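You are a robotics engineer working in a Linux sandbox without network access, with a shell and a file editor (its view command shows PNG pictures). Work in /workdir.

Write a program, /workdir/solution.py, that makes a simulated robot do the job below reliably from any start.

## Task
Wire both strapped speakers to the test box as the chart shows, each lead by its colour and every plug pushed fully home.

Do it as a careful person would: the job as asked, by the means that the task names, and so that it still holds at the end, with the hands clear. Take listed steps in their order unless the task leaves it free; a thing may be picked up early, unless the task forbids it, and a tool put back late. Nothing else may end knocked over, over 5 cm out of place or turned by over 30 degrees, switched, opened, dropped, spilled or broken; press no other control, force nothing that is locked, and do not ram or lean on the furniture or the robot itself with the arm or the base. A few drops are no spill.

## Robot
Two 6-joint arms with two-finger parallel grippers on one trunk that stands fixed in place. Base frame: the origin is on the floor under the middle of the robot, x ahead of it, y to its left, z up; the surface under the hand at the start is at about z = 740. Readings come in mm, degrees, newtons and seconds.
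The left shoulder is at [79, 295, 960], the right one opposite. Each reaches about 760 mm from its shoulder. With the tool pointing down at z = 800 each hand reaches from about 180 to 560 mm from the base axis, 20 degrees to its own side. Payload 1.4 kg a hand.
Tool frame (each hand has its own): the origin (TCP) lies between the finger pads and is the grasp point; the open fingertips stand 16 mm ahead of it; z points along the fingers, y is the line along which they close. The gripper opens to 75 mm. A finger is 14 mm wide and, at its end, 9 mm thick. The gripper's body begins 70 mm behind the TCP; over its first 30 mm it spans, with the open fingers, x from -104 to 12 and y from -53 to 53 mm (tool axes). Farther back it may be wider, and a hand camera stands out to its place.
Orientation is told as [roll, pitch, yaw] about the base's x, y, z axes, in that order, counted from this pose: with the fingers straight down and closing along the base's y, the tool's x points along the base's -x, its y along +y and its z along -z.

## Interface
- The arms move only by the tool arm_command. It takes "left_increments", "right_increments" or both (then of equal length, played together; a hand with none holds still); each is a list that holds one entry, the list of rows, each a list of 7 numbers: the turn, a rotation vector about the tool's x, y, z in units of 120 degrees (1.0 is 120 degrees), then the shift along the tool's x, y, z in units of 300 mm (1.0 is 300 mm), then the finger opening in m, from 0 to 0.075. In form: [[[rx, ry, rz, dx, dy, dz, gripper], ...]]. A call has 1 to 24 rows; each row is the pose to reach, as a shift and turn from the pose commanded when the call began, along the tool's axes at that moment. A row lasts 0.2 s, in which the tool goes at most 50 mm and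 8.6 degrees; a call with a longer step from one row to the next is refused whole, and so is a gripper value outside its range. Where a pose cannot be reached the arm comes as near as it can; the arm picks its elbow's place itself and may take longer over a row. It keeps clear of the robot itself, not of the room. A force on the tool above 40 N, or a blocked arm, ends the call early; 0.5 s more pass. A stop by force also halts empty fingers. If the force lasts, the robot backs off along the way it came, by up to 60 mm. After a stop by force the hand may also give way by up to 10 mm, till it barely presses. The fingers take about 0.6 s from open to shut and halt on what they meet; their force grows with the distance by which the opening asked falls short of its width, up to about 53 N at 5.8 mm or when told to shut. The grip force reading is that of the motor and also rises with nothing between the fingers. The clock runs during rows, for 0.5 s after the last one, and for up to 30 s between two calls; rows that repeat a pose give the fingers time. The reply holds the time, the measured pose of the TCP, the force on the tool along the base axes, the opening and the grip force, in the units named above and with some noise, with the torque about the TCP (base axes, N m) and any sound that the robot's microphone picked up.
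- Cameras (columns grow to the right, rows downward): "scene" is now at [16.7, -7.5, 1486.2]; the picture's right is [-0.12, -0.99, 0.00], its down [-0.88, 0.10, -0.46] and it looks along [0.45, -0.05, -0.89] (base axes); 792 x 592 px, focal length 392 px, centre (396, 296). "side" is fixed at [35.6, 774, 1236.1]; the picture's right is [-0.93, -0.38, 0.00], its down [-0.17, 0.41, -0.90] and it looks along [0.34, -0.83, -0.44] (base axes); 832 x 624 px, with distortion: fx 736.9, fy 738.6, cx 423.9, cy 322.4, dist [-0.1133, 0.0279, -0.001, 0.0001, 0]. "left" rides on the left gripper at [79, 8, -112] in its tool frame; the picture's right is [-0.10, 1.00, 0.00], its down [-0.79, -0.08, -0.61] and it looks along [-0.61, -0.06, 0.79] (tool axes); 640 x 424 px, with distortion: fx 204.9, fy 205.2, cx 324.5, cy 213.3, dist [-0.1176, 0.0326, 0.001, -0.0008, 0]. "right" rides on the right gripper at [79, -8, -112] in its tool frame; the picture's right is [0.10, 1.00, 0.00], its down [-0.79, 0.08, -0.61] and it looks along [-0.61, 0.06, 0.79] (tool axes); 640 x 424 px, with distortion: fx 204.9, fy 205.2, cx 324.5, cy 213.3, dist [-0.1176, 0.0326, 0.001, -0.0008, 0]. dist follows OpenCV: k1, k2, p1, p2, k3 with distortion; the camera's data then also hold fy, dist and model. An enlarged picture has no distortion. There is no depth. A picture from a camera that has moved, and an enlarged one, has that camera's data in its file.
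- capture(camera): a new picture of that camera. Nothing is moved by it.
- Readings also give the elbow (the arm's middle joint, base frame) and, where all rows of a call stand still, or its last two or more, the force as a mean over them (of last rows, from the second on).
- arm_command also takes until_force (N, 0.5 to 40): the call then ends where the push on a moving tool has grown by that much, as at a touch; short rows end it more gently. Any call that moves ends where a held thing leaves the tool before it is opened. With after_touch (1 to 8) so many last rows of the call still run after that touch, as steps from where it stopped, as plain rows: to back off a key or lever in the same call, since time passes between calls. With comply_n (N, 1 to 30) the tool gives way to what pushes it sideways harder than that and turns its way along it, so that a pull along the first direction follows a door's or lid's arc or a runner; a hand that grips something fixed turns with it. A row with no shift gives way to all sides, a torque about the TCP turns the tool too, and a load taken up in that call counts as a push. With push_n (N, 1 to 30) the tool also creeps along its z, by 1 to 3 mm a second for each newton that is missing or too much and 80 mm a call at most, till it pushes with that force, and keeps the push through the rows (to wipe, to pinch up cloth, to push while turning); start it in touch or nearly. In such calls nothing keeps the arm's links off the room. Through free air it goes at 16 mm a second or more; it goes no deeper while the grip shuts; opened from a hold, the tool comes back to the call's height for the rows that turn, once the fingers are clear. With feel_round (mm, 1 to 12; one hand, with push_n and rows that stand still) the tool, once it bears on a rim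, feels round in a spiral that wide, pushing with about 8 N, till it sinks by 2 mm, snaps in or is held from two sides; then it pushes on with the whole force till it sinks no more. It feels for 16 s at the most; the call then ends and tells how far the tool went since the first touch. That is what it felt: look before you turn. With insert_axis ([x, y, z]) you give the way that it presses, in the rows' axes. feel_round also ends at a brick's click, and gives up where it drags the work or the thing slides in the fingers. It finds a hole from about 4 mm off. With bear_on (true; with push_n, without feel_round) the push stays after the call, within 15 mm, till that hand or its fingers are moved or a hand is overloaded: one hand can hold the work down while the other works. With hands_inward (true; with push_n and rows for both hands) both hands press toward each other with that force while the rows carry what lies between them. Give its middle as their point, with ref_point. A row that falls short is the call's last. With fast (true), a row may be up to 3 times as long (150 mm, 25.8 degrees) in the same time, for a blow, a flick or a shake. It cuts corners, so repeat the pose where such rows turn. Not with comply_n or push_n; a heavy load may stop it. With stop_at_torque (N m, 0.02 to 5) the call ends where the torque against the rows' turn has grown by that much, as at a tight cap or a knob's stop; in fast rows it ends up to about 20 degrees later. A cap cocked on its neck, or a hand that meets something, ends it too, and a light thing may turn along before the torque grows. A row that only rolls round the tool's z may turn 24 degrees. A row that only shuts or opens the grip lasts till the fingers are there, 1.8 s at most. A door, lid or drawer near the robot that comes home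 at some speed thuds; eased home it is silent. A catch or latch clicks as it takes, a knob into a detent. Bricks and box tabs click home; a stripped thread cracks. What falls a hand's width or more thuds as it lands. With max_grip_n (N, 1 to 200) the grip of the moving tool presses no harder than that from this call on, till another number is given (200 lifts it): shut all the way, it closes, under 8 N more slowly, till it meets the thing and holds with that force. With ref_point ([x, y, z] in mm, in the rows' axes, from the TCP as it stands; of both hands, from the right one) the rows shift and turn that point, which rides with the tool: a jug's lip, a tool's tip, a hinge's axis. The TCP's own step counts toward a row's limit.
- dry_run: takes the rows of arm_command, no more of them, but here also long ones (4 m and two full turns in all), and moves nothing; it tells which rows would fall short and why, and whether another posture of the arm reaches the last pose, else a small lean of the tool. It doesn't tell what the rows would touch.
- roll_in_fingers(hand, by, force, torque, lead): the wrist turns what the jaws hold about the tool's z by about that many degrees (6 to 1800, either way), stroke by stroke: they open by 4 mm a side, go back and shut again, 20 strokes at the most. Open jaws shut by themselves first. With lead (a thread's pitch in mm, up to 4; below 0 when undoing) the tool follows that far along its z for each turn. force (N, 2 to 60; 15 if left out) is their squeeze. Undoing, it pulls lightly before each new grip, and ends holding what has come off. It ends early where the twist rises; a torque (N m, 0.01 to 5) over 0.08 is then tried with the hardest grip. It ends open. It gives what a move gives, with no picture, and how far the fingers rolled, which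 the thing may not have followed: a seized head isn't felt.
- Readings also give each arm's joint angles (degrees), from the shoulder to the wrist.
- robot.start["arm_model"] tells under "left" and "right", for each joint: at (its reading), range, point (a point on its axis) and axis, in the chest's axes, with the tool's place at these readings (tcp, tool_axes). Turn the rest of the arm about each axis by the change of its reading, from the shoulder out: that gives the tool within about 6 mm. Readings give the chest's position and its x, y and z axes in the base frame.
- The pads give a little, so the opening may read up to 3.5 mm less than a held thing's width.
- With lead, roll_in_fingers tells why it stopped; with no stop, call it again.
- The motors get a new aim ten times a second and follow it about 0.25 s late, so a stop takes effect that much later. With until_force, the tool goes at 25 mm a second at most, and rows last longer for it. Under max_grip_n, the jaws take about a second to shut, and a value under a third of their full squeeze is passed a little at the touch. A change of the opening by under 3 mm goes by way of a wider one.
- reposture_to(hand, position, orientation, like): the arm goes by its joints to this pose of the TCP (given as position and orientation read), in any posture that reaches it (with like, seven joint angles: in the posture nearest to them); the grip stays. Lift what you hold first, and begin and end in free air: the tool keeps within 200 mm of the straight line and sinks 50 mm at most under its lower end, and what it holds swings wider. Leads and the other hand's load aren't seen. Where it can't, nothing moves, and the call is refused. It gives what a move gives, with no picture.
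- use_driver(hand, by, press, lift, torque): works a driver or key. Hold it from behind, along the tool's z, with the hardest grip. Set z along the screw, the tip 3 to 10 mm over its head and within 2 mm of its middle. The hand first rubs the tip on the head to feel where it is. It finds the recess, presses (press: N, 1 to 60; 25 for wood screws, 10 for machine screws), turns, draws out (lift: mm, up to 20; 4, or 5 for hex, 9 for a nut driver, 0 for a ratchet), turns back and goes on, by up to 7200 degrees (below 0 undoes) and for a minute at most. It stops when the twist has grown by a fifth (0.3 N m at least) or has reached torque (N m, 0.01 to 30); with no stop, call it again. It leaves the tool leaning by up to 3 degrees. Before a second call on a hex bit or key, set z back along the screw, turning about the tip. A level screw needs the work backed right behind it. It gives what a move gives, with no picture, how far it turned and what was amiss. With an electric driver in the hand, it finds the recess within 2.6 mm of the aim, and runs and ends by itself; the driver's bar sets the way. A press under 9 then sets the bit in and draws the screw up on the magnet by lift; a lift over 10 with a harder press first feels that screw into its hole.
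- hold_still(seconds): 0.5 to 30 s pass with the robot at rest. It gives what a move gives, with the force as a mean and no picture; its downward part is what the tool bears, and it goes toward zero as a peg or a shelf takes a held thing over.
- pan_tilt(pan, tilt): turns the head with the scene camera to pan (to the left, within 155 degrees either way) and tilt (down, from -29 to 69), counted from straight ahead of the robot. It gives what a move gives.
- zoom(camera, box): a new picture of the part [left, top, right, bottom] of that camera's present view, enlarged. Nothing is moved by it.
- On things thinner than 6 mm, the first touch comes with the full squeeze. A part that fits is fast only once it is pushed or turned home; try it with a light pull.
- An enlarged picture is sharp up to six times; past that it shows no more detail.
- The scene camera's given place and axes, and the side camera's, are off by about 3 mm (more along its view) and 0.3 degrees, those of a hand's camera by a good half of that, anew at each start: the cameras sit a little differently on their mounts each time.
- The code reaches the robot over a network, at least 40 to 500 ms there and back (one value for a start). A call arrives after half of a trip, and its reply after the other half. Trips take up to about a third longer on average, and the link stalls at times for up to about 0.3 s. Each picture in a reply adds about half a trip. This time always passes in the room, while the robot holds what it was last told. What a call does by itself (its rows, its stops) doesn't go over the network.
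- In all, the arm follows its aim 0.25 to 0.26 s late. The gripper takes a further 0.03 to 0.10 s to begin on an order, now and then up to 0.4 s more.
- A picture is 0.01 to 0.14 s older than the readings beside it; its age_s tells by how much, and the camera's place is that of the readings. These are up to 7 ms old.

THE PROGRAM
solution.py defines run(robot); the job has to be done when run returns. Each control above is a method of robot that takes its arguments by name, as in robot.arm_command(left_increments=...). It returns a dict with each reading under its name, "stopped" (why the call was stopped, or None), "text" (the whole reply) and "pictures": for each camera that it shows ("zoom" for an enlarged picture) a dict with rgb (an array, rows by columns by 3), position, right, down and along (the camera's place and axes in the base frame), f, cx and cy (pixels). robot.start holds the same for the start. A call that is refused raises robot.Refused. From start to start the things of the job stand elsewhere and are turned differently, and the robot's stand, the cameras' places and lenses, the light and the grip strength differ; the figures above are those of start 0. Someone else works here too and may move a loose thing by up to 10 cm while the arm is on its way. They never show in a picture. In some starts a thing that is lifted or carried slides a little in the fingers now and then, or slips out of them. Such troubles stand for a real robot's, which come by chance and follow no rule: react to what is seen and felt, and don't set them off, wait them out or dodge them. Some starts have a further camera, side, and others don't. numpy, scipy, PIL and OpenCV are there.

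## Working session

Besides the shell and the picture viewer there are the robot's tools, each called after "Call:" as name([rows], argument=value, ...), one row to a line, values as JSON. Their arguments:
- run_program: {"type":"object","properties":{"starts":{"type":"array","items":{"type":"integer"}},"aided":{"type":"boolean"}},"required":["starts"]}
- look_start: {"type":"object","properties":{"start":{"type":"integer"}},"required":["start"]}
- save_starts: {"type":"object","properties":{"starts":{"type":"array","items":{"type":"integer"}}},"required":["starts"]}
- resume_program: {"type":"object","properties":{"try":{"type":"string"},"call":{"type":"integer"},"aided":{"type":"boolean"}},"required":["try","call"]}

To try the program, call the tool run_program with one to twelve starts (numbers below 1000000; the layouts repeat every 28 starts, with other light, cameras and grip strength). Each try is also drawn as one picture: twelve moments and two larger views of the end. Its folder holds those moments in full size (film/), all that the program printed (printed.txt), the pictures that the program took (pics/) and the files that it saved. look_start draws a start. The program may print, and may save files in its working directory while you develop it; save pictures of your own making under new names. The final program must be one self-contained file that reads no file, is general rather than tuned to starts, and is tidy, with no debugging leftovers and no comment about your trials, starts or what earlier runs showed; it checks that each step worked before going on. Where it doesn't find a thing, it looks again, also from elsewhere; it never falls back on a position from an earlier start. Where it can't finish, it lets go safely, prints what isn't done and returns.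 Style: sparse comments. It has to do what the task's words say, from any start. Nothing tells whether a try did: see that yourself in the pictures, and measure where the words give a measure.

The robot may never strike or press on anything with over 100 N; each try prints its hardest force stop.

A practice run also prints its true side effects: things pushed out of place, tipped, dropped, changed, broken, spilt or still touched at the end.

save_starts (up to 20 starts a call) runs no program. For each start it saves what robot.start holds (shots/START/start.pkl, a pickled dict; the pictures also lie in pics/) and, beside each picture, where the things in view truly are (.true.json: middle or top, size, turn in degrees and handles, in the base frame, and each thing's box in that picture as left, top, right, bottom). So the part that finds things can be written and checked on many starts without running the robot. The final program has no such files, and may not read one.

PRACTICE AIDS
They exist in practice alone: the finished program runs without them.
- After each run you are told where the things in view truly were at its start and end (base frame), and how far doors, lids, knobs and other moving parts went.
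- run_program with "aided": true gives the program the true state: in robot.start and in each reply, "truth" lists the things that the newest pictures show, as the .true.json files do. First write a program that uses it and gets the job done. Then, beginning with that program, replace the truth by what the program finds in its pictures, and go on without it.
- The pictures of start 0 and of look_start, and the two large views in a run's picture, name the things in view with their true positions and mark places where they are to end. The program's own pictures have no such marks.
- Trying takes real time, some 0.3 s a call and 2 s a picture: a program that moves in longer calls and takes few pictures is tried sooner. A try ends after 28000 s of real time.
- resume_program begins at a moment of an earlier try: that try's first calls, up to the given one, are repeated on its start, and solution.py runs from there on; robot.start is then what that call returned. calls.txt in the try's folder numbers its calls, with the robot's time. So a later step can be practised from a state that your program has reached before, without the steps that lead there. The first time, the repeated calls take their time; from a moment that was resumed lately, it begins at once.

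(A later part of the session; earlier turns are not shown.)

```bash
cd /workdir; cat src/f_task.py src/y_run.py
```

```text
# ---------------------------------------------------------------- the job

CARRY_Z = 838.0
MAX_ROUNDS = 36


def raised(pose, height):
    return pose.shifted(UP * height)


def at_height(pose, z):
    return raised(pose, z - pose.p[2])


def pin_length(index):
    return POWER_PIN if SOCKETS[index].endswith(("V", "DC IN")) else AUDIO_PIN


@dataclass
class Plan:
    """Pick a plug up and bring it to a socket, or else to a handier spot on the table."""
    colour: str
    plug: Pose
    arm: Arm
    grip: Grip
    handle: Pose
    socket: int = None
    spot: Pose = None


class Wiring:
    def __init__(self, robot):
        self.robot = robot
        self.arms = [Arm(robot, "left"), Arm(robot, "right")]
        self.chart, self.home, self.setbacks = {}, set(), []
        self.plan, self.held, self.pushed = None, Grip().held, []
        self.head_error, self.loose = np.zeros(3), {colour: [] for colour in COLOURS}

    # ------------------------------------------------------------ looking

    def scene(self, box=None):
        if box is None:
            view = View(self.robot.capture(camera="scene")["pictures"]["scene"])
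        else:
            view = View(self.robot.zoom(camera="scene", box=box)["pictures"]["zoom"])
        view.pose = view.pose.shifted(self.head_error)
        return view

    def find_things(self):
        """Find the sockets and read the chart, turning the head if the first look fails."""
        for pan, tilt in ((0, 60), (0, 54), (10, 58), (-10, 58)):
            self.robot.pan_tilt(pan=pan, tilt=tilt)
            self.head, self.head_error = self.scene(), np.zeros(3)
            rough = find_bench(self.scene(self.head.box_around([[350, 470, 740], [350, -470, 740], [700, 0, 800]])))
            fine = rough and refine_bench(rough, [
                self.scene(self.head.box_at(rough.pose([0, y, 0]), 2000 / self.head.f[0])) for y in (0, 250, -270)])
            if fine:
                self.bench, self.head_error = fine
                middle = self.bench.pose([230, 0, 90])
                view = self.scene(self.head.box_at(middle, 1050 / self.head.f[0]))
                self.chart = read_chart(view, (middle - view.pose.p) @ view.pose.R[:, 2]) or {}
                note('bench', pstr(self.bench.pose), self.bench.along, self.head_error, self.chart)  #dev
            if self.chart:
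                return
        raise Blocked("the sockets or the chart weren't found")

    def seated_pose(self, index, gap=0.0):
        return self.bench.pose * Pose([-BODY[0] - gap, self.bench.along[index], 0])

    def survey(self, views, least=0.5):
        """Note which plugs stick in their sockets, which lie loose, and what is in the way."""
        sights = [(view, lead_masks(view)) for view in views]
        self.seated = set()
        for (index, colour), (view, masks) in itertools.product(self.chart.items(), sights[:2]):
            centres = self.seated_pose(index)(grid(np.arange(-11, 4), [-1.5, 0, 1.5], [-2, 0]).reshape(-1, 3))
            if view.inside(view.project(centres), 15).all():
                likeness = plug_likeness(view, masks[colour], centres, self.bench.pose.R).max()
                if likeness > (0.2 if index in self.home else 0.45):
                    self.seated.add(index)
        self.home &= self.seated
        xs, ys = np.arange(140.0, self.bench.pose.p[0] - 10), np.arange(-560.0, 560.0)
        for colour in COLOURS:
            wanted, known, plugs = len(self.free_sockets(colour)), self.loose[colour], []
            found = [(score + 0.2 * any(plug.gap(other)[0] < 15 for other in known), plug, view)
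                     for view, masks in sights if wanted for score, plug in level_plugs(view, masks[colour], xs, ys)]
            self.loose[colour] = plugs
            for score, plug, view in sorted(found, key=lambda entry: -entry[0]):
                if score > least and len(plugs) < wanted and all(plug.gap(other)[0] > 12 for other in plugs):
                    pose, share = fit_plug(view, colour, plug, plug, [3, 3, 0.1, 0.1, 0.1, 15], 2.0)
                    plugs.append(pose if share > 0.4 else plug)
                    if score < 0.7 or share < 0.6: note('weak', colour, pstr(pose), round(score, 2), round(share, 2))  #dev
        self.ground = Ground(self.bench, self.seated, self.loose, sights)
        note('SURVEY seated', sorted(self.seated), 'home', sorted(self.home), ' '.join('%s(%.0f,%.0f|%.0f)' % (c[0], *p.p[:2], heading(p.R[:, 0])) for c in self.loose for p in self.loose[c]))  #dev

    def table_views(self):
        face, middle = self.bench.pose.p[:2]
        return [self.scene(self.head.box_around([[180, middle + y, 740] for y in ys] + [[face + 20, middle, 800]]))
                for ys in ((500, -30), (30, -500))]

    def hidden_views(self):
        """Pictures from the hands of the strip that the robot's own base hides from the head."""
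        views = []
        for arm in self.arms:
            for y in (110, 330):
                arm.go(Pose([300, arm.sign * y, 950], tool(0, -8)), pace=40)
                views.append(arm.look([220, arm.sign * y, TABLE_Z], 2))
            self.park(arm)
        return views

    def sight(self, arm, reach):
        """Correct the arm's idea of its pose by the sockets that its camera sees."""
        view = arm.look()
        matches = match_sockets(view, self.bench, reach)
        note('sockets', [int(i) for i, _, _ in matches])  #dev
        if matches:
            arm.learn(view, self.bench.sockets()[[m[0] for m in matches]], np.array([m[1] for m in matches]), 0.35)
        return len(matches)

    def calibrate(self, arm):
        arm.opening, seen = 0.0, 0
        for x, y, z, yaw, tilt in ((-130, 170, 110, 0, 30), (-120, 60, 60, -50, 30), (-70, 90, 50, 0, 40),
                                   (-70, 230, 50, -10, 40)):
            pose = self.bench.pose * Pose([x, arm.sign * y, z], tool(arm.sign * yaw, tilt))
            if arm.reaches(pose) and arm.can_go(pose):
                arm.go(pose)
                seen += self.sight(arm, 30)
        self.park(arm)
        if seen < 5:
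            raise Blocked(f"the {arm.side} hand's camera doesn't find the sockets")

    def gap(self, index):
        """How far a seated plug stands off its socket, as the head sees it."""
        view = self.scene(self.head.box_at(self.bench.socket(index), 6))
        flush = self.seated_pose(index)
        fits = [fit_plug(view, self.chart[index], self.seated_pose(index, gap), flush, [8, 1, 0.3, 3, 1.5, 3], 2)
                for gap in (0, 4, 8)]
        pose, share = max(fits, key=lambda fit: fit[1])
        note('GAP', index, pstr(flush.inverse() * pose), round(share, 2))  #dev
        return -flush.inverse()(pose.p)[0]

    # ------------------------------------------------------------ planning

    def free_sockets(self, colour):
        return [index for index in self.chart if self.chart[index] == colour and index not in self.seated]

    def servers(self, index):
        """The arms that can push a plug into this socket, the nearer one first."""
        poses = [self.seated_pose(index, gap) * Grip().pose for gap in (55, -3)]
        arms = sorted(self.arms, key=lambda arm: -arm.sign * poses[0].p[1])
        return [arm for arm in arms if arm.reaches(*poses, elbow=30) and arm.can_go(raised(poses[0], 40), *poses)]

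    def way_down(self, pose):
        over = at_height(pose, 920)
        return [over.shifted([max(300 - over.p[0], 0), 0, 0]), raised(pose, 100)]

    def can_pick(self, arm, plug, grip):
        pose = plug * grip.pose
        return arm.reaches(raised(pose, 100), pose) and arm.can_go(*self.way_down(pose), raised(pose, 30), pose)

    def failures(self, plug):
        return [plan.grip for plan in self.setbacks if plan.plug.gap(plug)[0] < 25]

    def ways_to_grip(self, colour, plug):
        """The arms and grips that have room at a plug, best first; those like one that failed come later."""
        ground, ways, failed = self.ground, [], self.failures(plug)
        handles, crossed = ground.handles(colour, plug), ground.crossed(colour, plug)
        for grip in GRIPS:
            handle = handles.get(grip.ahead) if grip.on_cord else plug
            if not handle:
                continue
            pose = handle * grip.pose
            if all(ground.clears(ground.tight, pose, width) for width in [grip.opening] + [4] * grip.on_cord):
                cost = grip.cost + ground.clutter([handle], grip)[0] * (0.7 if grip.rise and not crossed else 2.0)
                cost += 0.8 * (not ground.clears(ground.roomy, pose, grip.opening))
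                cost += sum(0.3 * ((grip == other) + (grip.ahead == other.ahead) + (grip.on_cord == other.on_cord))
                            for other in failed)
                yaw = wrap(heading(handle.R[:, 0]) + grip.swing)
                ways += [(cost + max(arm.sign * yaw - 20, 0) / 100, arm, grip, handle) for arm in self.arms]
        return sorted(ways, key=lambda way: way[0])

    def covered(self, plug, *route):
        """How many other loose plugs a cord along this route would lie on or next to."""
        line = np.concatenate([np.linspace(a, b, 16) for a, b in zip(route, route[1:])])
        return sum(np.exp(-((line - other.p)[:, :2] ** 2).sum(1).min() / 45 ** 2)
                   for other in sum(self.loose.values(), []) if other.gap(plug)[0] > 5)

    def spots(self, plug, takers):
        """Places to lay a plug down, best first, each with the poses in which it may come to rest there."""
        ground, face, tail = self.ground, self.bench.pose.p[0], plug([-150, 0, 0])
        around = grid(np.arange(-30, 35, 3), np.arange(-30, 31, 3), 0).reshape(-1, 3)
        costs, options = [], []
        for x, y in itertools.product(np.arange(face - 85, max(face - 235, 240), -15), range(-260, 261, 20)):
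            place = np.array([x, y, TABLE_Z + BODY[2]])
            cost = (self.covered(plug, tail, place) + np.linalg.norm(place - plug.p) / 300 + 0.2 * (x > face - 110)
                    + 0.04 * ground.at(ground.litter, place + around).sum()
                    + max((plug.p - place) @ plug.R[:, 0] - 30, 0) / 60)
            for yaw in range(-90, 91, 15):
                # Once let go, the plug swings part of the way into line with its cord.
                strain = wrap(heading(place - tail) - yaw)
                if abs(strain) < 135:
                    costs.append(cost + abs(strain) / 200)
                    options.append([Pose(place, frame(yaw + share * strain)) for share in (0, 0.3, 0.55)])
        ups = [pose * Grip().pose for poses in options for pose in poses[1:]]
        handy = np.max([taker.reach(ups, elbow=25).reshape(-1, 2).sum(1) for taker in takers], 0)
        costs += 1.5 * ground.clutter([poses[1] for poses in options], Grip()) + np.array([4, 1, 0])[handy]
        return [options[k] for k in np.argsort(costs)]

    def find_spot(self, arm, held, spots, takers):
        """The best spot where arm can lay a plug down and, if it may be, a taker can pick it up."""
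        downs = [poses[0] * held.inverse() for poses in spots]
        fair = []
        for poses, down in itertools.compress(zip(spots, downs), arm.reach(downs)):
            if not all(self.ground.clears(self.ground.roomy, pose, 34)
                       for pose in (down, poses[1] * Grip().pose, poses[2] * Grip().pose)):
                continue
            if arm.reaches(at_height(down, CARRY_Z)) and arm.can_go(at_height(down, CARRY_Z), down):
                if any(all(self.can_pick(taker, pose, Grip()) for pose in poses[1:]) for taker in takers):
                    return poses[0]
                fair.append(poses)
                if len(fair) == 40:
                    break
        fair.sort(key=lambda poses: not any(self.can_pick(taker, poses[1], Grip()) for taker in takers))
        return fair[0][0] if fair else None

    def sockets_for(self, colour, plug):
        """A plug's free sockets; one that the lead's other plug couldn't go straight to comes first."""
        others = [other for other in self.loose[colour] if other is not plug]
        return sorted(self.free_sockets(colour), key=lambda index: (
            any(arm.reaches(other * Grip().pose) for other in others for arm in self.served[index]),
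            np.linalg.norm(self.bench.socket(index) - plug.p)))

    def plan_for(self, colour, plug):
        sockets, hopeless, spots = self.sockets_for(colour, plug), set(), None
        for cost, arm, grip, handle in self.ways_to_grip(colour, plug)[:400]:
            kind = (arm, grip.tilt, grip.swing == 180, grip.on_cord and grip.ahead)
            if kind in hopeless or not self.can_pick(arm, handle, grip):
                continue
            note('  way', round(cost, 2), grip, arm.side)  #dev
            for index in sockets if grip.fits_socket else []:
                for server in self.served[index]:
                    if server is arm or self.can_pick(server, plug, grip):
                        return Plan(colour, plug, server, grip, handle, socket=index)
            takers = self.served[sockets[0]]
            spots = spots or self.spots(plug, takers)
            spot = self.find_spot(arm, grip.held, spots, takers)
            if spot:
                return Plan(colour, plug, arm, grip, handle, spot=spot)
            hopeless.add(kind)
        return None

    def rank(self, colour, plug):
        """Plugs near the devices come first, and those whose cords won't end up on other loose plugs."""
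        sockets = self.sockets_for(colour, plug)
        index = min(sockets, key=lambda i: not any(arm.reaches(plug * Grip().pose) for arm in self.served[i]))
        feet = [self.seated_pose(i, 90).p for i in self.seated if self.chart[i] == colour]
        route = [*feet, plug([-100, 0, 0]), *feet, self.seated_pose(index, 90).p, self.bench.socket(index)]
        return ((self.bench.pose.p[0] - plug.p[0]) / 120 + self.covered(plug, *route)
                + 0.4 * min(self.ground.clutter([plug], Grip())[0], 1.5) + 0.5 * len(self.failures(plug)))

    def choose(self):
        queue = [(colour, plug) for colour, plugs in self.loose.items() for plug in plugs]
        plans = (self.plan_for(*entry) for entry in sorted(queue, key=lambda entry: self.rank(*entry)))
        return next(filter(None, plans), None)

    # ------------------------------------------------------------ handling

    def park(self, arm):
        pose = arm.pose
        arm.go(at_height(pose, max(pose.p[2], 900)).shifted([max(280 - pose.p[0], 0), 0, 0]),
               Pose([260, arm.sign * 450, 1020], tool(0, 0)), pace=40)

    def find_again(self, arm, colour, track, times, reach):
        """Find a plug with the hand's camera, near where it should be. False if it isn't seen."""
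        plug = track.pose
        view, span = arm.look(plug.p, times), np.arange(-reach - 12.0, reach + 12.0)
        found = level_plugs(view, lead_masks(view)[colour], plug.p[0] + span, plug.p[1] + span, plug.p[2],
                            heading(plug.R[:, 0]) + np.arange(-30, 31, 10))
        for score, start in sorted(found, key=lambda entry: entry[1].gap(plug)[0] / 30 - entry[0]) + [(0, plug)]:
            pose, share = fit_plug(view, colour, start, start, [5, 5, 3, 3, 3, 12], 2.5)
            note('plug', pstr(plug.inverse() * pose), round(share, 2), round(float(score), 2))  #dev
            if share + max(score, 0.2) > 0.75 and pose.gap(plug)[0] < reach:
                track.add(view, pose)
                return True
        return False

    def take_plug(self, arm, colour, plug, grip):
        """Lower the hand to a plug and shut it. Returns the plug's pose in the hand."""
        arm.opening, track = grip.opening, Track(raised(plug, 1))
        arm.go(*self.way_down(plug * grip.pose))
        if not self.find_again(arm, colour, track, 2.5, 20):
            raise Blocked(f"the {colour} plug isn't where it was")
        arm.go(raised(track.pose * grip.pose, 30))
        self.find_again(arm, colour, track, 4, 8)
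        arm.settle(raised(track.pose * grip.pose, 15), 1.2)
        floor, leeway = -np.inf, [1.5, 2.0, 1.5] if grip.tilt > 40 else [3.0, 2.5, 3.0]
        for _ in range(3):
            goal = track.pose * grip.pose
            if arm.lower(at_height(goal, max(goal.p[2], floor))):
                floor = arm.pose.p[2] + 0.5
            view = arm.look(track.pose.p, 5)
            pose, share = fit_plug(view, colour, track.pose, track.pose, [1.5, 3, 2, 3, 3, 4], 3)
            if share > 0.45:
                track.add(view, pose)
            miss = (arm.pose * grip.pose.inverse()).inverse()(track.pose.p)
            note('plug low', miss, pstr((arm.pose * grip.pose.inverse()).inverse() * pose), round(share, 2))  #dev
            if grip.rise - miss[2] > 9:
                raise Blocked(f"the fingers don't get down to the {colour} plug")
            if np.all(np.abs(miss * [1, 1, floor < 0]) < leeway):
                break
        arm.grip(0.0)
        if not 10.0 < arm.width < 14.8:
            raise Blocked(f"the fingers shut to {arm.width} mm, not on the {colour} plug")
        return grip.held * Pose(miss * [1, 0, 1])

    def take_cord(self, arm, colour, handle, grip):
        """Pinch a cord a little behind its plug. Returns the plug's pose in the hand if the cord were straight."""
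        arm.opening, place = grip.opening, handle * Pose([grip.ahead, 0, 0])
        hand = Pose([-grip.ahead, 0, 0]) * grip.pose
        arm.go(*self.way_down(place * hand))
        for times, height in ((2.5, 40), (4, 15)):
            view = arm.look(place.p, times)
            place = fit_cord(view, lead_masks(view)[colour], place)
            if not place:
                raise Blocked(f"the {colour} cord isn't where it was")
            arm.settle(raised(place * hand, height), 1.2)
        arm.lower(raised(place * hand, 2), beyond=6)
        arm.grip(0.0)
        if not 1.2 < arm.width < 6.8:
            raise Blocked(f"the fingers shut to {arm.width} mm, not on the {colour} cord")
        return grip.held

    def lift(self, arm, plan):
        """Lift what the hand has taken, first drawing it out from under a cord that lies across it."""
        drawn = raised(arm.pose, 4).shifted(-35 * plan.handle.R[:, 0])
        if self.ground.crossed(plan.colour, plan.plug) and self.ground.clears(self.ground.roomy, drawn, 14):
            if arm.reaches(drawn, raised(drawn, 60)) and arm.can_go(drawn, raised(drawn, 60)):
                arm.go(raised(arm.pose, 4), drawn, pace=10)
        pose = arm.pose
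        clear = np.clip(pose.p[0], 250, self.bench.pose.p[0] - 85) - pose.p[0]
        arm.go(raised(pose, 25), at_height(pose, CARRY_Z - 15).shifted([clear, 0, 0]), pace=20)

    def put_down(self, arm, held, spot):
        pose = spot * held.inverse()
        lowest = min(pose(hand_points(14.0))[:, 2].min(), spot.p[2] - BODY[2])
        pose = raised(pose, TABLE_Z + 3 - lowest)
        # A plug that dangles on its cord is laid out by drawing the hand back.
        dangle = max(np.linalg.norm(held.p) - 45, 0) * spot.R[:, 0]
        arm.go(at_height(pose, CARRY_Z - 15).shifted(dangle), raised(pose, 15))
        arm.lower(pose, beyond=4)
        arm.grip(arm.width + 13)
        arm.go(raised(pose, 25), raised(pose, 80))

    def check_hold(self, arm, colour, held):
        """Look at the plug in the fingers. Returns its pose there, as it may have slid."""
        expected = arm.pose * held
        view = arm.look(expected.p, 4.5)
        pose, share = fit_plug(view, colour, expected, expected, [0.3, 2, 2, 0.7, 2, 0.7], 2)
        note('held', pstr(Grip().held.inverse() * arm.pose.inverse() * pose), round(share, 2))  #dev
        if share < 0.54:
            starts = [expected.nudged([0, 0, z, 0, pitch, 0]) for z in (0, -4, 4, -8) for pitch in (0, -10, 10)]
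            fits = [fit_plug(view, colour, start, expected, [0.3, 2, 6, 0.7, 12, 0.7], 2.5) for start in starts]
            pose, share = max([(pose, share)] + fits, key=lambda fit: fit[1] - fit[0].gap(pose)[1] / 90)
            note('SLID', pstr(Grip().held.inverse() * arm.pose.inverse() * pose), round(share, 2))  #dev
        held = arm.pose.inverse() * pose
        fingers = held.inverse()(hand_points(14.0))
        if share < 0.4 or held.gap(Grip().held)[1] > 13 or fingers[fingers[:, 2] < 55, 0].max() > BODY[0] + 3:
            raise Blocked(f"the {colour} plug has shifted in the fingers")
        return held

    def plug_in(self, arm, colour, held, index):
        """Bring a held plug's pin into its socket and push it home."""
        socket, length = Pose(self.bench.socket(index), self.bench.pose.R), BODY[0] + pin_length(index)

        def hand(depth, y=0.0, z=0.0):
            return socket * Pose([depth - length, y, z]) * held.inverse()

        def tip():
            return socket.inverse()((arm.pose * held)([length, 0, 0]))

        arm.go(at_height(hand(-40), CARRY_Z), hand(-40))
        self.sight(arm, 20)
        for attempt, offset in enumerate([(0, 0), (0, 0), (0, 2), (0, -2), (2, 0), (-2, 0)]):
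            if attempt < 2:
                arm.go(hand(-34, 0, -10))
                self.sight(arm, 10)
                disc = fit_disc(arm.look(socket.p, 5), socket.p, socket.R, DISC_SIGN[index], least=0.4)
                note('disc', disc and (disc[0] - socket.p, disc[1]))  #dev
                if disc:
                    socket = Pose(disc[0], socket.R)
                arm.go(hand(-20, *offset), pace=8)
            arm.go(hand(-12, *offset), pace=4)
            self.sight(arm, 10)
            held = self.check_hold(arm, colour, held)
            for depth in (-7, -3, -3, -3):
                if tip()[0] < -5 or np.linalg.norm(tip()[1:] - offset) > 0.9:
                    arm.go(hand(depth, *offset), pace=2)
            for depth in (-0.5, 2, 4):
                arm.go(hand(depth, *offset), pace=2)
                note('tip', tip())  #dev
            if self.push_home(arm, held, socket, index):
                return
            arm.go(hand(-12, *tip()[1:]), pace=4)
        raise Blocked(f"the {colour} plug doesn't enter {SOCKETS[index]}")

    def push_home(self, arm, held, socket, index):
        """Push harder by steps till the plug snaps in, and let go. False if the pin isn't in the hole."""
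        axis, pin = socket.R[:, 0], pin_length(index)

        def tip():
            return (arm.pose * held)([BODY[0] + pin, 0, 0])

        def depth():
            return (tip() - socket.p) @ axis

        arm.heard, braced, entered = "", 0.0, True
        for force in (2.5, 5, 7.5, 8, 11, 14, 16):
            if force < 8:
                level = Pose(tip() - axis * (BODY[0] + pin), socket.R) * held.inverse()
                stopped = arm.press(level, tip(), axis * (force - braced))
            else:
                stopped = arm.push(tip(), axis, force, force - braced)
            braced = 0.0 if stopped else force
            note('push', force, socket.inverse()(tip()), arm.heard)  #dev
            entered = "snap" in arm.heard or depth() > {7.5: 3.5, 8: 6.5, 11: 8.0}.get(force, -np.inf)
            if "snap" in arm.heard or not entered or (stopped and force >= 8):
                break
        arm.relax(-axis * 0.25 * braced)
        if entered:
            if "snap" in arm.heard:
                self.home.add(index)
            self.let_go(arm)
        return entered

    def let_go(self, arm):
        arm.grip(26.0)
        pose, back = arm.pose, -self.bench.pose.R[:, 0]
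        arm.go(pose.shifted(15 * back + 25 * UP), pose.shifted(40 * back + 70 * UP))

    def push_again(self, index, gap):
        """Take a plug that sticks out of its socket by its back and push it home."""
        arm, socket = self.served[index][0], Pose(self.bench.socket(index), self.bench.pose.R)
        held = self.take_plug(arm, self.chart[index], self.seated_pose(index, gap), Grip(tilt=54, opening=26))
        if not self.push_home(arm, held, socket, index):
            self.let_go(arm)

    def carry_out(self, plan):
        take = self.take_cord if plan.grip.on_cord else self.take_plug
        self.held = take(plan.arm, plan.colour, plan.handle, plan.grip)
        self.lift(plan.arm, plan)
        if plan.spot:
            self.put_down(plan.arm, self.held, plan.spot)
        else:
            self.plug_in(plan.arm, plan.colour, self.held, plan.socket)

    def recover(self, arm):
        """After trouble: lay down what the hand still carries, open it and lift it."""
        arm.relax()
        pose = arm.pose
        if arm.opening == 0 and arm.width > 1.2 and pose.p[2] > TABLE_Z + 35:
            near = max(pose.p[0] - self.bench.pose.p[0] + 85, 0)
            arm.go(pose.shifted([-near, 0, 0]), pace=10)
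            spot = self.find_spot(arm, self.held, self.spots(arm.pose * self.held, [arm]), [arm])
            if spot:
                self.put_down(arm, self.held, spot)
        arm.grip(max(arm.opening, arm.width + 10 * (arm.opening == 0)))
        arm.go(at_height(arm.pose, max(arm.pose.p[2], 860)))

    # ------------------------------------------------------------ the whole job

    def next_step(self):
        """Look at the table and do the next thing. False when there is nothing more to do."""
        self.plan, views = None, self.table_views()
        self.survey(views)
        for index in sorted(self.seated - self.home):
            gap = self.gap(index)
            if gap < 1.0 and index in self.pushed:
                self.home.add(index)
            elif self.pushed.count(index) < 3:
                self.pushed.append(index)
                self.push_again(index, max(gap, 0))
                return True
        if self.seated == set(self.chart):
            proud = {index for index in self.home if self.gap(index) > 2.0 and index not in self.pushed}
            self.home -= proud
            return bool(proud)
        self.plan = self.choose()
        if not self.plan:
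            self.survey(views + self.hidden_views(), least=0.3)
            self.plan = self.choose()
        if self.plan:
            plan = self.plan; note('PLAN', plan.colour, pstr(plan.plug), plan.arm.side, plan.grip, plan.socket, plan.spot and pstr(plan.spot))  #dev
            self.carry_out(self.plan)
        return bool(self.plan)

    def do(self):
        for arm in self.arms:
            self.park(arm)
        self.find_things()
        for arm in self.arms:
            self.calibrate(arm)
        self.served = {index: self.servers(index) for index in self.chart}
        note('served', {i: [a.side for a in v] for i, v in self.served.items()})  #dev
        for _ in range(MAX_ROUNDS):
            try:
                if not self.next_step():
                    return
            except Blocked as trouble:
                print("Trying again:", trouble)
                note('TROUBLE', trouble)  #dev
                self.setbacks += [self.plan] if self.plan else []
                for arm in self.away():
                    self.recover(arm)
            for arm in self.away():
                self.park(arm)

    def away(self):
        return [arm for arm in self.arms if arm.pose.p[2] < 990 or arm.sign * arm.pose.p[1] < 420]


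def run(robot):
    job = Wiring(robot)
    try:
        job.do()
    except (Blocked, robot.Refused) as trouble:
        print("Giving up:", trouble)
        note('GIVE UP', trouble)  #dev
    missing = [f"{colour} in {SOCKETS[index]}" for index, colour in job.chart.items() if index not in job.home]
    print("All eight plugs are home." if job.chart and not missing else f"Not done: {', '.join(missing) or 'all'}")
```

```bash
cd /workdir; cat src/b_bench.py src/c_plug.py src/z_dev.py; cat sumlog.py pics.py; ls runs | tail -15; pkill -f mon.txt; ps aux | head -20
```

```text
# ---------------------------------------------------------------- sockets

TABLE_Z = 740.0
SOCKET_HEIGHT = 47.5
DISC_RADIUS = 8.0
SOCKETS = ["teal AUX", "teal DC IN", "LOW", "MID", "HIGH", "5 V", "9 V", "12 V",
           "black AUX", "black DC IN"]
BOX_SOCKETS = np.array([120.0, 75.0, 30.0, -30.0, -75.0, -120.0])
DISC_SIGN = np.array([1, 1, -1, -1, -1, -1, -1, -1, 1, 1])


def disc_contrast(view, centres, axes, rank=2):
    """How well each centre fits a light (first result) or a dark socket disc."""
    grey = view.rgb.mean(2)
    ring = circle(12) @ axes[:, 1:].T
    inner = sample(grey, view.project(centres[..., None, :] + 5.8 * ring))
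    outer = sample(grey, view.project(centres[..., None, :] + 10.2 * ring))
    contrast = np.sort((inner - outer) / (inner + outer + 8), -1)
    seen = view.inside(view.project(centres), 3)
    return {1: np.clip(contrast[..., rank], 0, 0.2) * seen,
            -1: np.clip(-contrast[..., -1 - rank], 0, 0.2) * seen}


def fit_disc(view, centre, axes, sign, reach=2.5, least=0.6):
    """Centre and radius of a socket's disc in the given plane, from its rim."""
    grey = cv2.GaussianBlur(view.rgb.mean(2), (0, 0), 0.7)
    spokes = circle(48)
    shape = np.array([0, 0, DISC_RADIUS, 0, 0], float)
    basis = np.c_[spokes, np.ones(48), spokes[:, 0] ** 2 - spokes[:, 1] ** 2, 2 * spokes.prod(1)]
    for span in (reach, 1.3):
        centre = centre + axes[:, 1:] @ shape[:2]
        shape[:2] = 0
        radii = (basis @ shape)[:, None] + np.arange(-span, span + 0.01, 0.1)
        pixels = view.project(centre + (radii[..., None] * spokes[:, None]) @ axes[:, 1:].T)
        profile = sample(grey, pixels)
        slope = -sign * ndimage.gaussian_filter1d(profile, 2.0, axis=1, order=1)
        best = slope.argmax(1)
        near = np.abs(np.arange(radii.shape[1]) - best[:, None]) <= 5
        weight = np.maximum(slope - 0.5 * slope.max(1, keepdims=True), 1e-6) * near
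        found = (weight * radii).sum(1) / weight.sum(1)
        strength = slope.max(1) / (profile.mean(1) + 5)
        usable = (strength > max(0.012, 0.4 * np.percentile(strength, 75))) & view.inside(pixels).all(1)
        usable &= (best > 0) & (best < radii.shape[1] - 1)
        if usable.mean() < least:
            return None
        prior = np.diag([0, 0, 0.1, 0.15, 0.15])
        shape = np.array([0, 0, DISC_RADIUS, 0, 0], float)
        for scale in (2.0, 1.0, 0.5, 0.3, 0.2, 0.2):
            trust = usable / (1 + ((found - basis @ shape) / scale) ** 2)
            shape = np.linalg.lstsq(np.r_[basis * trust[:, None], prior],
                                    np.r_[found * trust, prior[:, 2] * DISC_RADIUS], rcond=None)[0]
    share = np.mean(usable & (np.abs(found - basis @ shape) < 0.3))
    if share < least or abs(shape[2] / DISC_RADIUS - 1) > 0.2:
        return None
    return centre + axes[:, 1:] @ shape[:2], shape[2] + shape[3]


@dataclass
class Bench:
    """The row of devices: origin amid the box's sockets, x into their fronts."""
    pose: Pose
    along: np.ndarray

    def socket(self, index):
        return self.pose([0, self.along[index], 0])

    def sockets(self):
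        return self.pose(np.outer(self.along, [0, 1, 0]))


def find_bench(view):
    """Find the box by its row of six dark discs, then a pair of light ones on each side."""
    level = TABLE_Z + SOCKET_HEIGHT
    xs, ys = np.arange(380.0, 660.0), np.arange(-520.0, 521.0)
    score = disc_contrast(view, grid(xs, ys, level), np.eye(3), rank=3)
    score = {sign: ndimage.maximum_filter(s, 3) + s for sign, s in score.items()}
    best = (0.0,)
    for yaw in np.arange(-20, 20.1, 0.5):
        steps = np.outer(BOX_SOCKETS, frame(yaw)[:2, 1]).round().astype(int)
        total = sum(np.roll(score[-1], -step, (0, 1)) for step in steps)
        if total.max() > best[0]:
            best = (total.max(), yaw, np.unravel_index(total.argmax(), total.shape))
    if best[0] < 0.7:
        return None
    pose = Pose([xs[best[2][0]], ys[best[2][1]], level], frame(best[1]))
    light = ndimage.maximum_filter(score[1], (9, 1))
    pairs = []
    for side in (1, -1):
        offsets = side * np.arange(170.0, 420.0)
        places = pose(np.outer(offsets, [0, 1, 0]))
        line = sample(light.astype(np.float32), np.c_[places[:, 1] - ys[0], places[:, 0] - xs[0]])
        line = ndimage.uniform_filter1d(line, 3)
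        value, start, gap = max((np.sqrt(line[i] * line[i + gap]), i, gap)
                                for gap in range(48, 70) for i in range(len(line) - gap))
        if value < 0.06:
            return None
        pairs.append(sorted(offsets[[start, start + gap]], reverse=True))
    return Bench(pose, np.r_[pairs[0], BOX_SOCKETS, pairs[1]])


def refine_bench(bench, views):
    """Fit the row to the discs' rims in enlarged pictures. Also returns how far off the camera's place is."""
    found = {}
    for view, index in itertools.product(views, range(len(SOCKETS))):
        guess = bench.socket(index)
        if index in found or not view.inside(view.project(guess), 25):
            continue
        near = guess + grid(0, np.arange(-6, 6.1), np.arange(-9, 9.1)).reshape(-1, 3) @ bench.pose.R.T
        score = disc_contrast(view, near, bench.pose.R)[DISC_SIGN[index]]
        if score.max() < 0.03:
            continue
        disc = fit_disc(view, np.average(near, 0, score ** 4), bench.pose.R, DISC_SIGN[index])
        if disc:
            ray = disc[0] - view.pose.p
            found[index] = view.pose.p + ray * (guess[2] - view.pose.p[2]) / ray[2]
    box = [i for i in found if DISC_SIGN[i] < 0]
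    if len(box) < 3 or len(found) < 7:
        return None
    points = np.array(list(found.values()))
    slope, offset = np.polyfit(points[:, 1], points[:, 0], 1)
    pose = Pose([offset, 0, points[0, 2]], frame(-np.degrees(np.arctan(slope))))
    places = {i: pose.inverse()(p)[1] for i, p in found.items()}
    scale, middle = np.polyfit(bench.along[box], [places[i] for i in box], 1)
    along = bench.along.copy()
    for i in set(found) - set(box):
        along[i] = (places[i] - middle) / scale
    origin = pose([0, middle, 0])
    return Bench(Pose(origin, pose.R), along), (views[0].pose.p - origin) * (1 / scale - 1)


def match_sockets(view, bench, reach):
    """Pixels and apparent sizes of the sockets in a hand's picture, whose pose is off by up to reach."""
    ys, zs = np.arange(-420.0, 420.0, 1.5), np.arange(-reach - 15.0, reach + 15.1, 1.5)
    plane = grid(0, ys, zs)
    score = disc_contrast(view, bench.pose(plane), bench.pose.R)
    peaks = []
    for sign, values in score.items():
        labels, count = ndimage.label(ndimage.binary_dilation(values > 0.05))
        peaks += [(sign, *plane[tuple(np.round(c).astype(int))][1:])
                  for c in ndimage.center_of_mass(values ** 2, labels, range(1, count + 1))]
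    discs = [(sign, fit_disc(view, bench.pose([0, y, z]), bench.pose.R, sign)) for sign, y, z in peaks[:40]]
    discs = [(sign, *disc) for sign, disc in discs if disc]
    if not discs:
        return []
    signs = np.array([d[0] for d in discs])
    places = bench.pose.inverse()(np.array([d[1] for d in discs]))[:, 1:]
    foot = bench.pose.inverse()(view.pose.p)
    slack = reach * (1 + ((bench.along - foot[1]) / foot[0]) ** 2 * 0.6)
    offsets = places[None] - np.c_[bench.along, np.zeros(len(SOCKETS))][:, None]
    allowed = (DISC_SIGN[:, None] == signs) & (np.linalg.norm(offsets, axis=2) < slack[:, None])
    candidates = list(zip(*np.nonzero(allowed)))

    # To first order a wrong camera pose bends the row like this; keep the largest set that agrees.
    u = (bench.along - foot[1]) / foot[0]
    zero = np.zeros_like(u)
    bend = np.stack([np.c_[u ** 0, zero, 0.7 * u, zero, 0.7 * u * u],
                     np.c_[zero, u ** 0, zero, 0.7 * u, zero]], 1) * reach / 2
    best = (-np.inf, [])
    for seed in itertools.chain(itertools.combinations(candidates, 1), itertools.combinations(candidates, 2)):
        chosen = list(seed)
        if len({i for i, _ in chosen}) < len(chosen) or len({j for _, j in chosen}) < len(chosen):
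            continue
        while True:
            rows = np.concatenate([bend[i] / (1 + u[i] ** 2) for i, _ in chosen])
            seen = np.concatenate([offsets[i, j] / (1 + u[i] ** 2) for i, j in chosen])
            spread = np.linalg.inv(rows.T @ rows + np.eye(5))
            state = spread @ rows.T @ seen
            cost = np.sum((rows @ state - seen) ** 2) + state @ state
            best = max(best, (10 * len(chosen) - cost, list(chosen)))
            misses = []
            for i, j in candidates:
                if all(i != a and j != b for a, b in chosen):
                    miss = offsets[i, j] - bend[i] @ state
                    room = bend[i] @ spread @ bend[i].T + np.eye(2) * (1 + u[i] ** 2) ** 2
                    misses.append((miss @ np.linalg.solve(room, miss), i, j))
            if not misses or min(misses)[0] > 10:
                break
            chosen.append(min(misses)[1:])
    return [(i, view.project(discs[j][1]), discs[j][2]) for i, j in best[1]]


# ---------------------------------------------------------------- plugs

# Hue, its tolerance and the least saturation of each lead's colour.
COLOURS = {"red": (3, 13, 0.45), "yellow": (46, 9, 0.58), "green": (130, 28, 0.34), "blue": (223, 16, 0.42)}
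BODY = np.array([14.0, 7.0, 7.0])
BODY_ROUNDING = 3.0
SLEEVE = [(-14.0, 4.4), (-24.0, 2.8)]
AUDIO_PIN, POWER_PIN = 14.0, 10.0
CHART_DOTS = np.array([0, 0.11, 0.25, 0.35, 0.45, 0.55, 0.65, 0.75, 0.89, 1])
CHART_WIDTH = 350.0


def colour_mask(rgb, colour):
    hue, tolerance, saturation = COLOURS[colour]
    hsv = cv2.cvtColor(np.asarray(rgb, np.float32).reshape(-1, 1, 3), cv2.COLOR_RGB2HSV).reshape(rgb.shape)
    return ((np.abs(wrap(hsv[..., 0] - hue)) < tolerance) & (hsv[..., 1] > saturation)
            & (hsv[..., 1] * hsv[..., 2] > 12))


def read_chart(view, distance):
    """The colour of each wired socket, from the chart's row of ten dots."""
    rgb = cv2.GaussianBlur(view.rgb, (0, 0), 1.0)
    width = CHART_WIDTH * view.f[0] / distance
    dots = []
    for colour in COLOURS:
        depth = cv2.distanceTransform(colour_mask(rgb, colour).astype(np.uint8), cv2.DIST_L2, 5)
        peaks = (depth == ndimage.maximum_filter(depth, int(width / 15))) & (abs(depth / width - 0.023) < 0.011)
        labels, count = ndimage.label(ndimage.binary_dilation(peaks, iterations=3))
        dots += [(c[1], c[0], colour) for c in ndimage.center_of_mass(peaks, labels, range(1, count + 1))]
    dots.sort()
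    places = np.array([dot[:2] for dot in dots])
    for first, last in itertools.combinations(places, 2):
        misses = np.linalg.norm((first + np.outer(CHART_DOTS, last - first))[:, None] - places, axis=2)
        chart = {i: dots[row.argmin()][2] for i, row in enumerate(misses) if row.min() < 0.025 * width}
        if sorted(chart.values()) == sorted(2 * list(COLOURS)) and all(i in chart for i in np.nonzero(DISC_SIGN > 0)[0]):
            return chart
    return None


def lead_masks(view):
    """For each lead a mask of two layers: where it shows, and where another lead may hide it."""
    rgb = cv2.GaussianBlur(view.rgb, (0, 0), 0.6)
    masks = {colour: colour_mask(rgb, colour).astype(np.uint8) for colour in COLOURS}
    rim = cv2.getStructuringElement(cv2.MORPH_ELLIPSE, (5, 5))
    return {colour: np.dstack([mask, cv2.dilate(sum(masks.values()) - mask, rim) > mask]).astype(np.float32)
            for colour, mask in masks.items()}


def plug_parts():
    """Surface points of a plug's body and of the sleeve behind it; x runs toward the pin."""
    steps = np.radians(np.arange(0, 91, 15))
    corner = np.array([[np.cos(a), np.sin(a) * np.cos(b), np.sin(a) * np.sin(b)] for a in steps for b in steps])
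    corner = BODY - BODY_ROUNDING + BODY_ROUNDING * corner
    body = np.concatenate([corner * signs for signs in itertools.product((1, -1), repeat=3)])
    return body, np.concatenate([np.c_[np.full(20, x), r * circle(20)] for x, r in SLEEVE])


PLUG_PARTS = plug_parts()


def plug_outline(view, pose):
    """Points of the plug that lie on its outline in the view, with the outline's normals."""
    hulls = [ConvexHull(view.project(pose(part))) for part in PLUG_PARTS]
    points, normals = [], []
    for part, hull, other in zip(PLUG_PARTS, hulls, hulls[::-1]):
        loop = np.r_[hull.vertices, hull.vertices[0]]
        run = np.r_[0, np.cumsum(np.linalg.norm(np.diff(hull.points[loop], axis=0), axis=1))]
        at = np.arange(0, run[-1] - 1e-6, hulls[0].area / 120)
        edge = np.searchsorted(run, at, "right") - 1
        share = ((at - run[edge]) / (run[edge + 1] - run[edge]))[:, None]
        places = part[loop[edge]] * (1 - share) + part[loop[edge + 1]] * share
        along = unit(hull.points[loop[edge + 1]] - hull.points[loop[edge]])
        outside = (view.project(pose(places)) @ other.equations[:, :2].T + other.equations[:, 2]).max(1)
        keep = (outside > hulls[0].area / 100) & (places[:, 0] > SLEEVE[1][0] + 0.5)
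        points.append(places[keep])
        normals.append(np.c_[along[:, 1], -along[:, 0]][keep])
    return np.concatenate(points), np.concatenate(normals)


def tint(rgb, colour):
    """How strongly each pixel leans toward a colour: 0 for grey, 1 for the pure hue."""
    pure = cv2.cvtColor(np.float32([[[COLOURS[colour][0], 1, 1]]]), cv2.COLOR_HSV2RGB)[0, 0]
    pure -= pure.mean()
    along = rgb @ pure / (pure @ pure)
    across = np.linalg.norm(rgb - rgb.mean(-1, keepdims=True) - along[..., None] * pure, axis=-1)
    return np.maximum(along - 0.7 * across, 0) / (rgb.max(-1) + 12)


def outline_edges(view, colour, pixels, normals, reach, glare):
    """How far out along each normal the plug's edge lies, and how clear that edge is."""
    steps = np.arange(-reach - 2, reach + 2.01, 0.5)
    lines = pixels[:, None] + steps[:, None] * normals[:, None]
    side = normals[:, None, ::-1] * [1, -1]
    profile = np.mean([sample(view.rgb, lines + k * side) for k in (-1, 0, 1)], 0)
    tints, logs = tint(profile, colour), np.log(profile + 15)
    inner, outer = tints[:, :-8], tints[:, 8:]
    coloured = (np.clip((inner - outer) / (0.5 * inner + 0.05), 0, 1)
                * np.clip(inner / COLOURS[colour][2] * 4 - 1, 0, 1))
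    clear = (np.tanh(np.linalg.norm(logs[:, 6:-2] - logs[:, 2:-6], axis=2) / 0.5)
             * np.maximum(coloured, 0.6 * glare[:, None]) * view.inside(lines[:, 8:]))
    best = (clear * np.exp(-0.5 * (steps[4:-4] / reach) ** 2)).argmax(1)
    found = steps[4:-4][best]
    change = np.linalg.norm(np.diff((profile / 255) ** 2.2, axis=1), axis=2) ** 2 + 1e-12
    between = (steps[1:] + steps[:-1]) / 2
    for _ in range(2):
        weight = change * np.exp(-0.5 * ((between - found[:, None]) / 1.3) ** 2)
        found = (weight * between).sum(1) / weight.sum(1)
    return found, clear[np.arange(len(best)), best]


def fit_plug(view, colour, start, prior, spread, reach=4.0):
    """Fit a plug's outline. spread says how far each of its six freedoms may lie from prior.

    Returns the pose and the share of the outline that was found in place.
    """
    pose = start
    per_mm = view.f[0] / ((pose.p - view.pose.p) @ view.pose.R[:, 2])
    floor = max(0.6, 0.12 * per_mm)
    for span in reach * per_mm * np.array([1, 1, 0.6, 0.4, 0.25, 0.15, 0.1, 0.1]):
        points, normals = plug_outline(view, pose)
        pixels = view.project(pose(points))
        # Seen at a low angle, the plug's top mirrors what lies ahead and loses its colour.
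        eye = unit(pose.inverse()(view.pose.p))
        glare = (points[:, 0] > 0) & (points[:, 2] > BODY[2] - 1) & (0 < eye[2] < 0.35)
        offsets, clear = outline_edges(view, colour, pixels, normals, max(span, 2.0), glare)
        found = clear > 0.08
        if found.sum() < 15:
            return pose, 0.0
        slopes = np.stack([((view.project(pose.nudged(0.05 * e)(points)) - pixels) * normals).sum(1) / 0.05
                           for e in np.eye(6)], 1)[found]
        away = np.r_[(prior.p - pose.p) @ pose.R, turn_vector(pose.R.T @ prior.R)]
        scale = max(span / 3, floor)
        step = np.zeros(6)
        for _ in range(4):
            trust = np.sqrt(clear[found] / (1 + ((offsets[found] - slopes @ step) / scale) ** 2)) / (1.5 * scale)
            step = np.linalg.lstsq(np.r_[slopes * trust[:, None], np.diag(1 / np.array(spread))],
                                   np.r_[offsets[found] * trust, away / spread], rcond=None)[0]
        pose = pose.nudged(step)
    return pose, np.sum(np.abs(offsets[found] - slopes @ step) < 2.2 * floor) / len(points)


def plug_likeness(view, mask, centres, axes):
    """How like a plug the mask looks at each centre, from 0 to 1."""
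    def shares(points):
        return np.moveaxis(sample(mask, view.project(centres[:, None] + points @ axes.T)).mean(1), -1, 0)

    across = np.linalg.svd(((centres.mean(0) - view.pose.p) @ axes)[None])[2][1:]
    flat = PLUG_PARTS[0] @ across.T
    hull = ConvexHull(flat)
    rays = circle(20) @ np.linalg.cholesky(np.cov(flat.T)).T
    rim = rays * (-hull.equations[:, 2] / np.maximum(rays @ hull.equations[:, :2].T, 1e-9)).min(1)[:, None]
    body = shares(np.r_[rim - 1.8 * unit(rim), 0.4 * rim[::4]] @ across)
    around = shares((rim + 2.2 * unit(rim)) @ across)
    sleeve = shares(np.r_[grid([-16, -19, -22], [-2, 2], 0).reshape(-1, 3), grid([-25, -28, -31], 0, 0)])
    return ((body[0] + 0.8 * body[1]) ** 2 * np.minimum(body[0] / 0.55, 1) * (1 - 0.7 * around[0])
            * (0.3 + 0.7 * sleeve[0] + 0.45 * sleeve[1]))


def level_plugs(view, mask, xs, ys, z=TABLE_Z + BODY[2], yaws=range(0, 360, 10)):
    """Likeness and pose of each plug that lies level at height z, the likeliest first."""
    plane = grid(xs, ys, z)
    pixels = view.project(plane)
    own, hidden = np.moveaxis(sample(mask, pixels) * view.inside(pixels)[..., None], -1, 0)
    depth = cv2.distanceTransform(np.pad(own + hidden > 0.5, 1).astype(np.uint8), cv2.DIST_L2, 5)[1:-1, 1:-1]
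    labels, count = ndimage.label((depth > 4.0) & (ndimage.uniform_filter(own, 15) > 0.35))
    plugs = []
    for label in np.argsort(-np.bincount(labels.ravel())[1:])[:10] + 1:
        centres = plane[labels == label]
        centres = centres[::1 + len(centres) // 700]
        scores = np.array([plug_likeness(view, mask, centres, frame(yaw)) for yaw in yaws])
        for _ in range(2):
            way, place = np.unravel_index(scores.argmax(), scores.shape)
            if scores[way, place] > 0.3:
                plugs.append((scores[way, place], Pose(centres[place], frame(yaws[way]))))
            scores[:, np.linalg.norm(centres - centres[place], axis=1) < 13] = 0
    return sorted(plugs, key=lambda plug: -plug[0])


def fit_cord(view, mask, place):
    """The pose of a cord where it runs nearest to place, or None."""
    poses = [place * Pose([0, y, 0], frame(yaw)) for y in np.arange(-9, 9.1, 0.5) for yaw in range(-20, 21, 5)]
    strip = grid(np.arange(-8, 9, 2), [-4, -1.7, 0, 1.7, 4], -2)
    shares = sample(mask[..., 0], view.project(np.array([pose(strip) for pose in poses]))).mean(1)
    scores = shares @ [-0.3, 0.33, 0.33, 0.33, -0.3] - np.array([place.gap(pose) for pose in poses]) @ [0.025, 0.003]
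    note('cord', pstr(place.inverse() * poses[scores.argmax()]), scores.max().round(2))  #dev
    return poses[scores.argmax()] if scores.max() > 0.3 else None


class Track:
    """A level plug's pose from several sightings, each of which tells little along its line of sight."""

    def __init__(self, pose):
        self.pose, self.doubt = pose, np.diag([6.0, 6.0, 2.5]) ** 2

    def add(self, view, seen):
        ray = unit(seen.p - view.pose.p)
        gain = self.doubt @ np.linalg.inv(self.doubt + 0.3 * np.eye(3) + 25 * np.outer(ray, ray))
        self.pose = Pose(self.pose.p + gain @ (seen.p - self.pose.p), frame(heading(seen.R[:, 0])))
        self.doubt += 0.5 * np.eye(3) - gain @ self.doubt




# ---- dev only
import pickle, os, sys, time, traceback
np.set_printoptions(precision=2, suppress=True, linewidth=250)
_LOG = open('log.txt', 'w') if os.path.exists('.link') else sys.stdout
_REC = None
def note(*a):
    print('[%d p%d]' % (len(_REC.log), _REC.pics) if _REC else '', *a, file=_LOG, flush=True)
def pstr(P):
    return '%s ypr%s' % (P.p.round(1), (Rotation.from_matrix(P.R).as_euler('ZYX', degrees=True) * [1, -1, 1]).round(1))
def note_move(arm, reply, options):
    lag = arm.chain.solve(arm.aim, arm.q)[0] - arm.q
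    _REC.moves.append((len(_REC.log), arm.side, arm.q, lag, reply[arm.side + '_ft_force'], reply[arm.side + '_ft_torque'], arm.chain.forward(arm.q)[1]))
    P = arm.pose
    extra = [l for l in reply['text'].split('\n') if not l.startswith(('left_', 'right_', 'chest', 'time_s', 'head ', 'truth', 'stop')) and 'joints allow' not in l]
    note('  mv', arm.side[0], pstr(Pose(P.p, P.R @ TOOL_DOWN)), 'lag', lag, 'F', reply[arm.side + '_ft_force'], 'w', arm.width, reply['stopped'] or '', options or '', ' | '.join(extra)[:400])
def _strip(o):
    o = dict(o)
    o['pictures'] = {k: {a: b for a, b in p.items() if a != 'rgb'} for k, p in o.get('pictures', {}).items()}
    return o
class Recorder:
    def __init__(s, robot):
        s.r = robot; s.start = robot.start; s.Refused = robot.Refused; s.log = []; s.pics = 0; s.moves = []; s.last = robot.start
    def __getattr__(s, name):
        def f(**k):
            try:
                o = getattr(s.r, name)(**k)
            except s.Refused as e:
                s.log.append((name, k, str(e))); note('REFUSED', name, e); raise
            s.log.append((name, k, _strip(o))); s.pics += len(o.get('pictures', {})); s.last = o
            return o
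        return f
_run = run
def run(robot):
    global _REC
    _REC = Recorder(robot); t = time.time(); c = time.process_time()
    try:
        globals().get('experiment', _run)(_REC)
    except Exception:
        note(traceback.format_exc()); print('CRASH', traceback.format_exc()[-300:])
    finally:
        note('END real %.0f cpu %.0f sim %s' % (time.time() - t, time.process_time() - c, _REC.last.get('time_s')))
        if os.path.exists('.link'): pickle.dump((_strip(robot.start), _REC.log, _REC.moves), open('rec.pkl', 'wb'))
import sys,glob,re
pat=sys.argv[1]; keys=sys.argv[2].split(',') if len(sys.argv)>2 else ['PLAN','TROUBLE','GAP','SLID','END','GIVE','Traceback','Error','REFUSED']
for d in sorted(glob.glob('/workdir/runs/'+pat+'*')):
    print('==',d)
    for l in open(d+'/log.txt'):
        if any(k in l for k in keys):
            l=l.rstrip().replace('Grip(tilt=46, roll=0, swing=0, opening=34, aside=0, ahead=-9, rise=0)','plain')
            l=re.sub(r'Grip\(tilt=(\S+), roll=(\S+), swing=(\S+), opening=(\S+), aside=(\S+), ahead=(\S+), rise=(\S+)\)',r'<t\1 r\2 s\3 o\4 a\5 x\6 h\7>',l)
            l=re.sub(r' +',' ',l).replace('[ ','[').replace(' ]',']').replace('. ',' ').replace('.]',']')
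            l=re.sub(r' [rsah]0(?=[ >])','',l)
            if 'PLAN' in l: l=re.sub(r' 747\] ypr\[(\S+) \S+ \S+\]',r'|\1]',l).replace(' None','')
            print(l[:int(sys.argv[3]) if len(sys.argv)>3 else 150])
# pics.py RUN|- "indices (1-based, as p in log)" cols w
from mont import *
import glob,os
if os.path.exists("viz/a.png"): os.remove("viz/a.png")
run=sys.argv[1]
run=sorted(glob.glob('runs/*'))[-1] if run=='-' else glob.glob('runs/'+run+'*')[0]
F=[f for f in sorted(glob.glob(run+'/pics/*.png'),key=lambda f:int(os.path.basename(f).split('_')[0])) if not os.path.basename(f).startswith('000')]
sel=eval(sys.argv[2]); cols=int(sys.argv[3]); w=int(sys.argv[4])
cv2.imwrite('viz/a.png',mont([lab(cv2.imread(F[i-1 if i>0 else i]),f'p{i}') for i in sel],cols,w))
018_start0
018_start26
018_start4
019_start28
019_start29
019_start31
019_start32
019_start35
019_start38
019_start41
019_start45
019_start47
019_start49
019_start51
019_start54
USER       PID %CPU %MEM    VSZ   RSS TTY      STAT START   TIME COMMAND
root         1  0.4  0.3  67664 13512 ?        S<Ll 10:06   1:05 /process_api --firecracker-init --addr 0.0.0.0:2024 --max-ws-buffer-size 32768 --block-local-connections --log-vsock-port 5002 --control-vsock-port 5001 --listen-vsock-port 2024 --tcp-readiness-only --auth-required
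root         2  0.0  0.0      0     0 ?        S    10:06   0:00 [kthreadd]
root         3  0.0  0.0      0     0 ?        S    10:06   0:00 [pool_workqueue_release]
root         4  0.0  0.0      0     0 ?        I<   10:06   0:00 [kworker/R-rcu_gp]
root         5  0.0  0.0      0     0 ?        I<   10:06   0:00 [kworker/R-sync_wq]
root         6  0.0  0.0      0     0 ?        I<   10:06   0:00 [kworker/R-kvfree_rcu_reclaim]
root         7  0.0  0.0      0     0 ?        I<   10:06   0:00 [kworker/R-slub_flushwq]
root         8  0.0  0.0      0     0 ?        I<   10:06   0:00 [kworker/R-netns]
root        10  0.0  0.0      0     0 ?        I<   10:06   0:00 [kworker/0:0H-kblockd]
root        12  0.0  0.0      0     0 ?        I    10:06   0:00 [kworker/u8:0-events_unbound]
root        13  0.0  0.0      0     0 ?        I<   10:06   0:00 [kworker/R-mm_percpu_wq]
root        14  0.0  0.0      0     0 ?        S    10:06   0:00 [ksoftirqd/0]
root        15  0.0  0.0      0     0 ?        I    10:06   0:01 [rcu_preempt]
root        16  0.0  0.0      0     0 ?        S    10:06   0:00 [rcu_exp_par_gp_kthread_worker/0]
root        17  0.0  0.0      0     0 ?        S    10:06   0:00 [rcu_exp_gp_kthread_worker]
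root        18  0.0  0.0      0     0 ?        S    10:06   0:00 [migration/0]
root        19  0.0  0.0      0     0 ?        I<   10:06   0:00 [kworker/R-vmap_drain]
root        20  0.0  0.0      0     0 ?        I<   10:06   0:00 [kworker/R-vmap_drain_helpers]
root        21  0.0  0.0      0     0 ?        S    10:06   0:00 [cpuhp/0]
```

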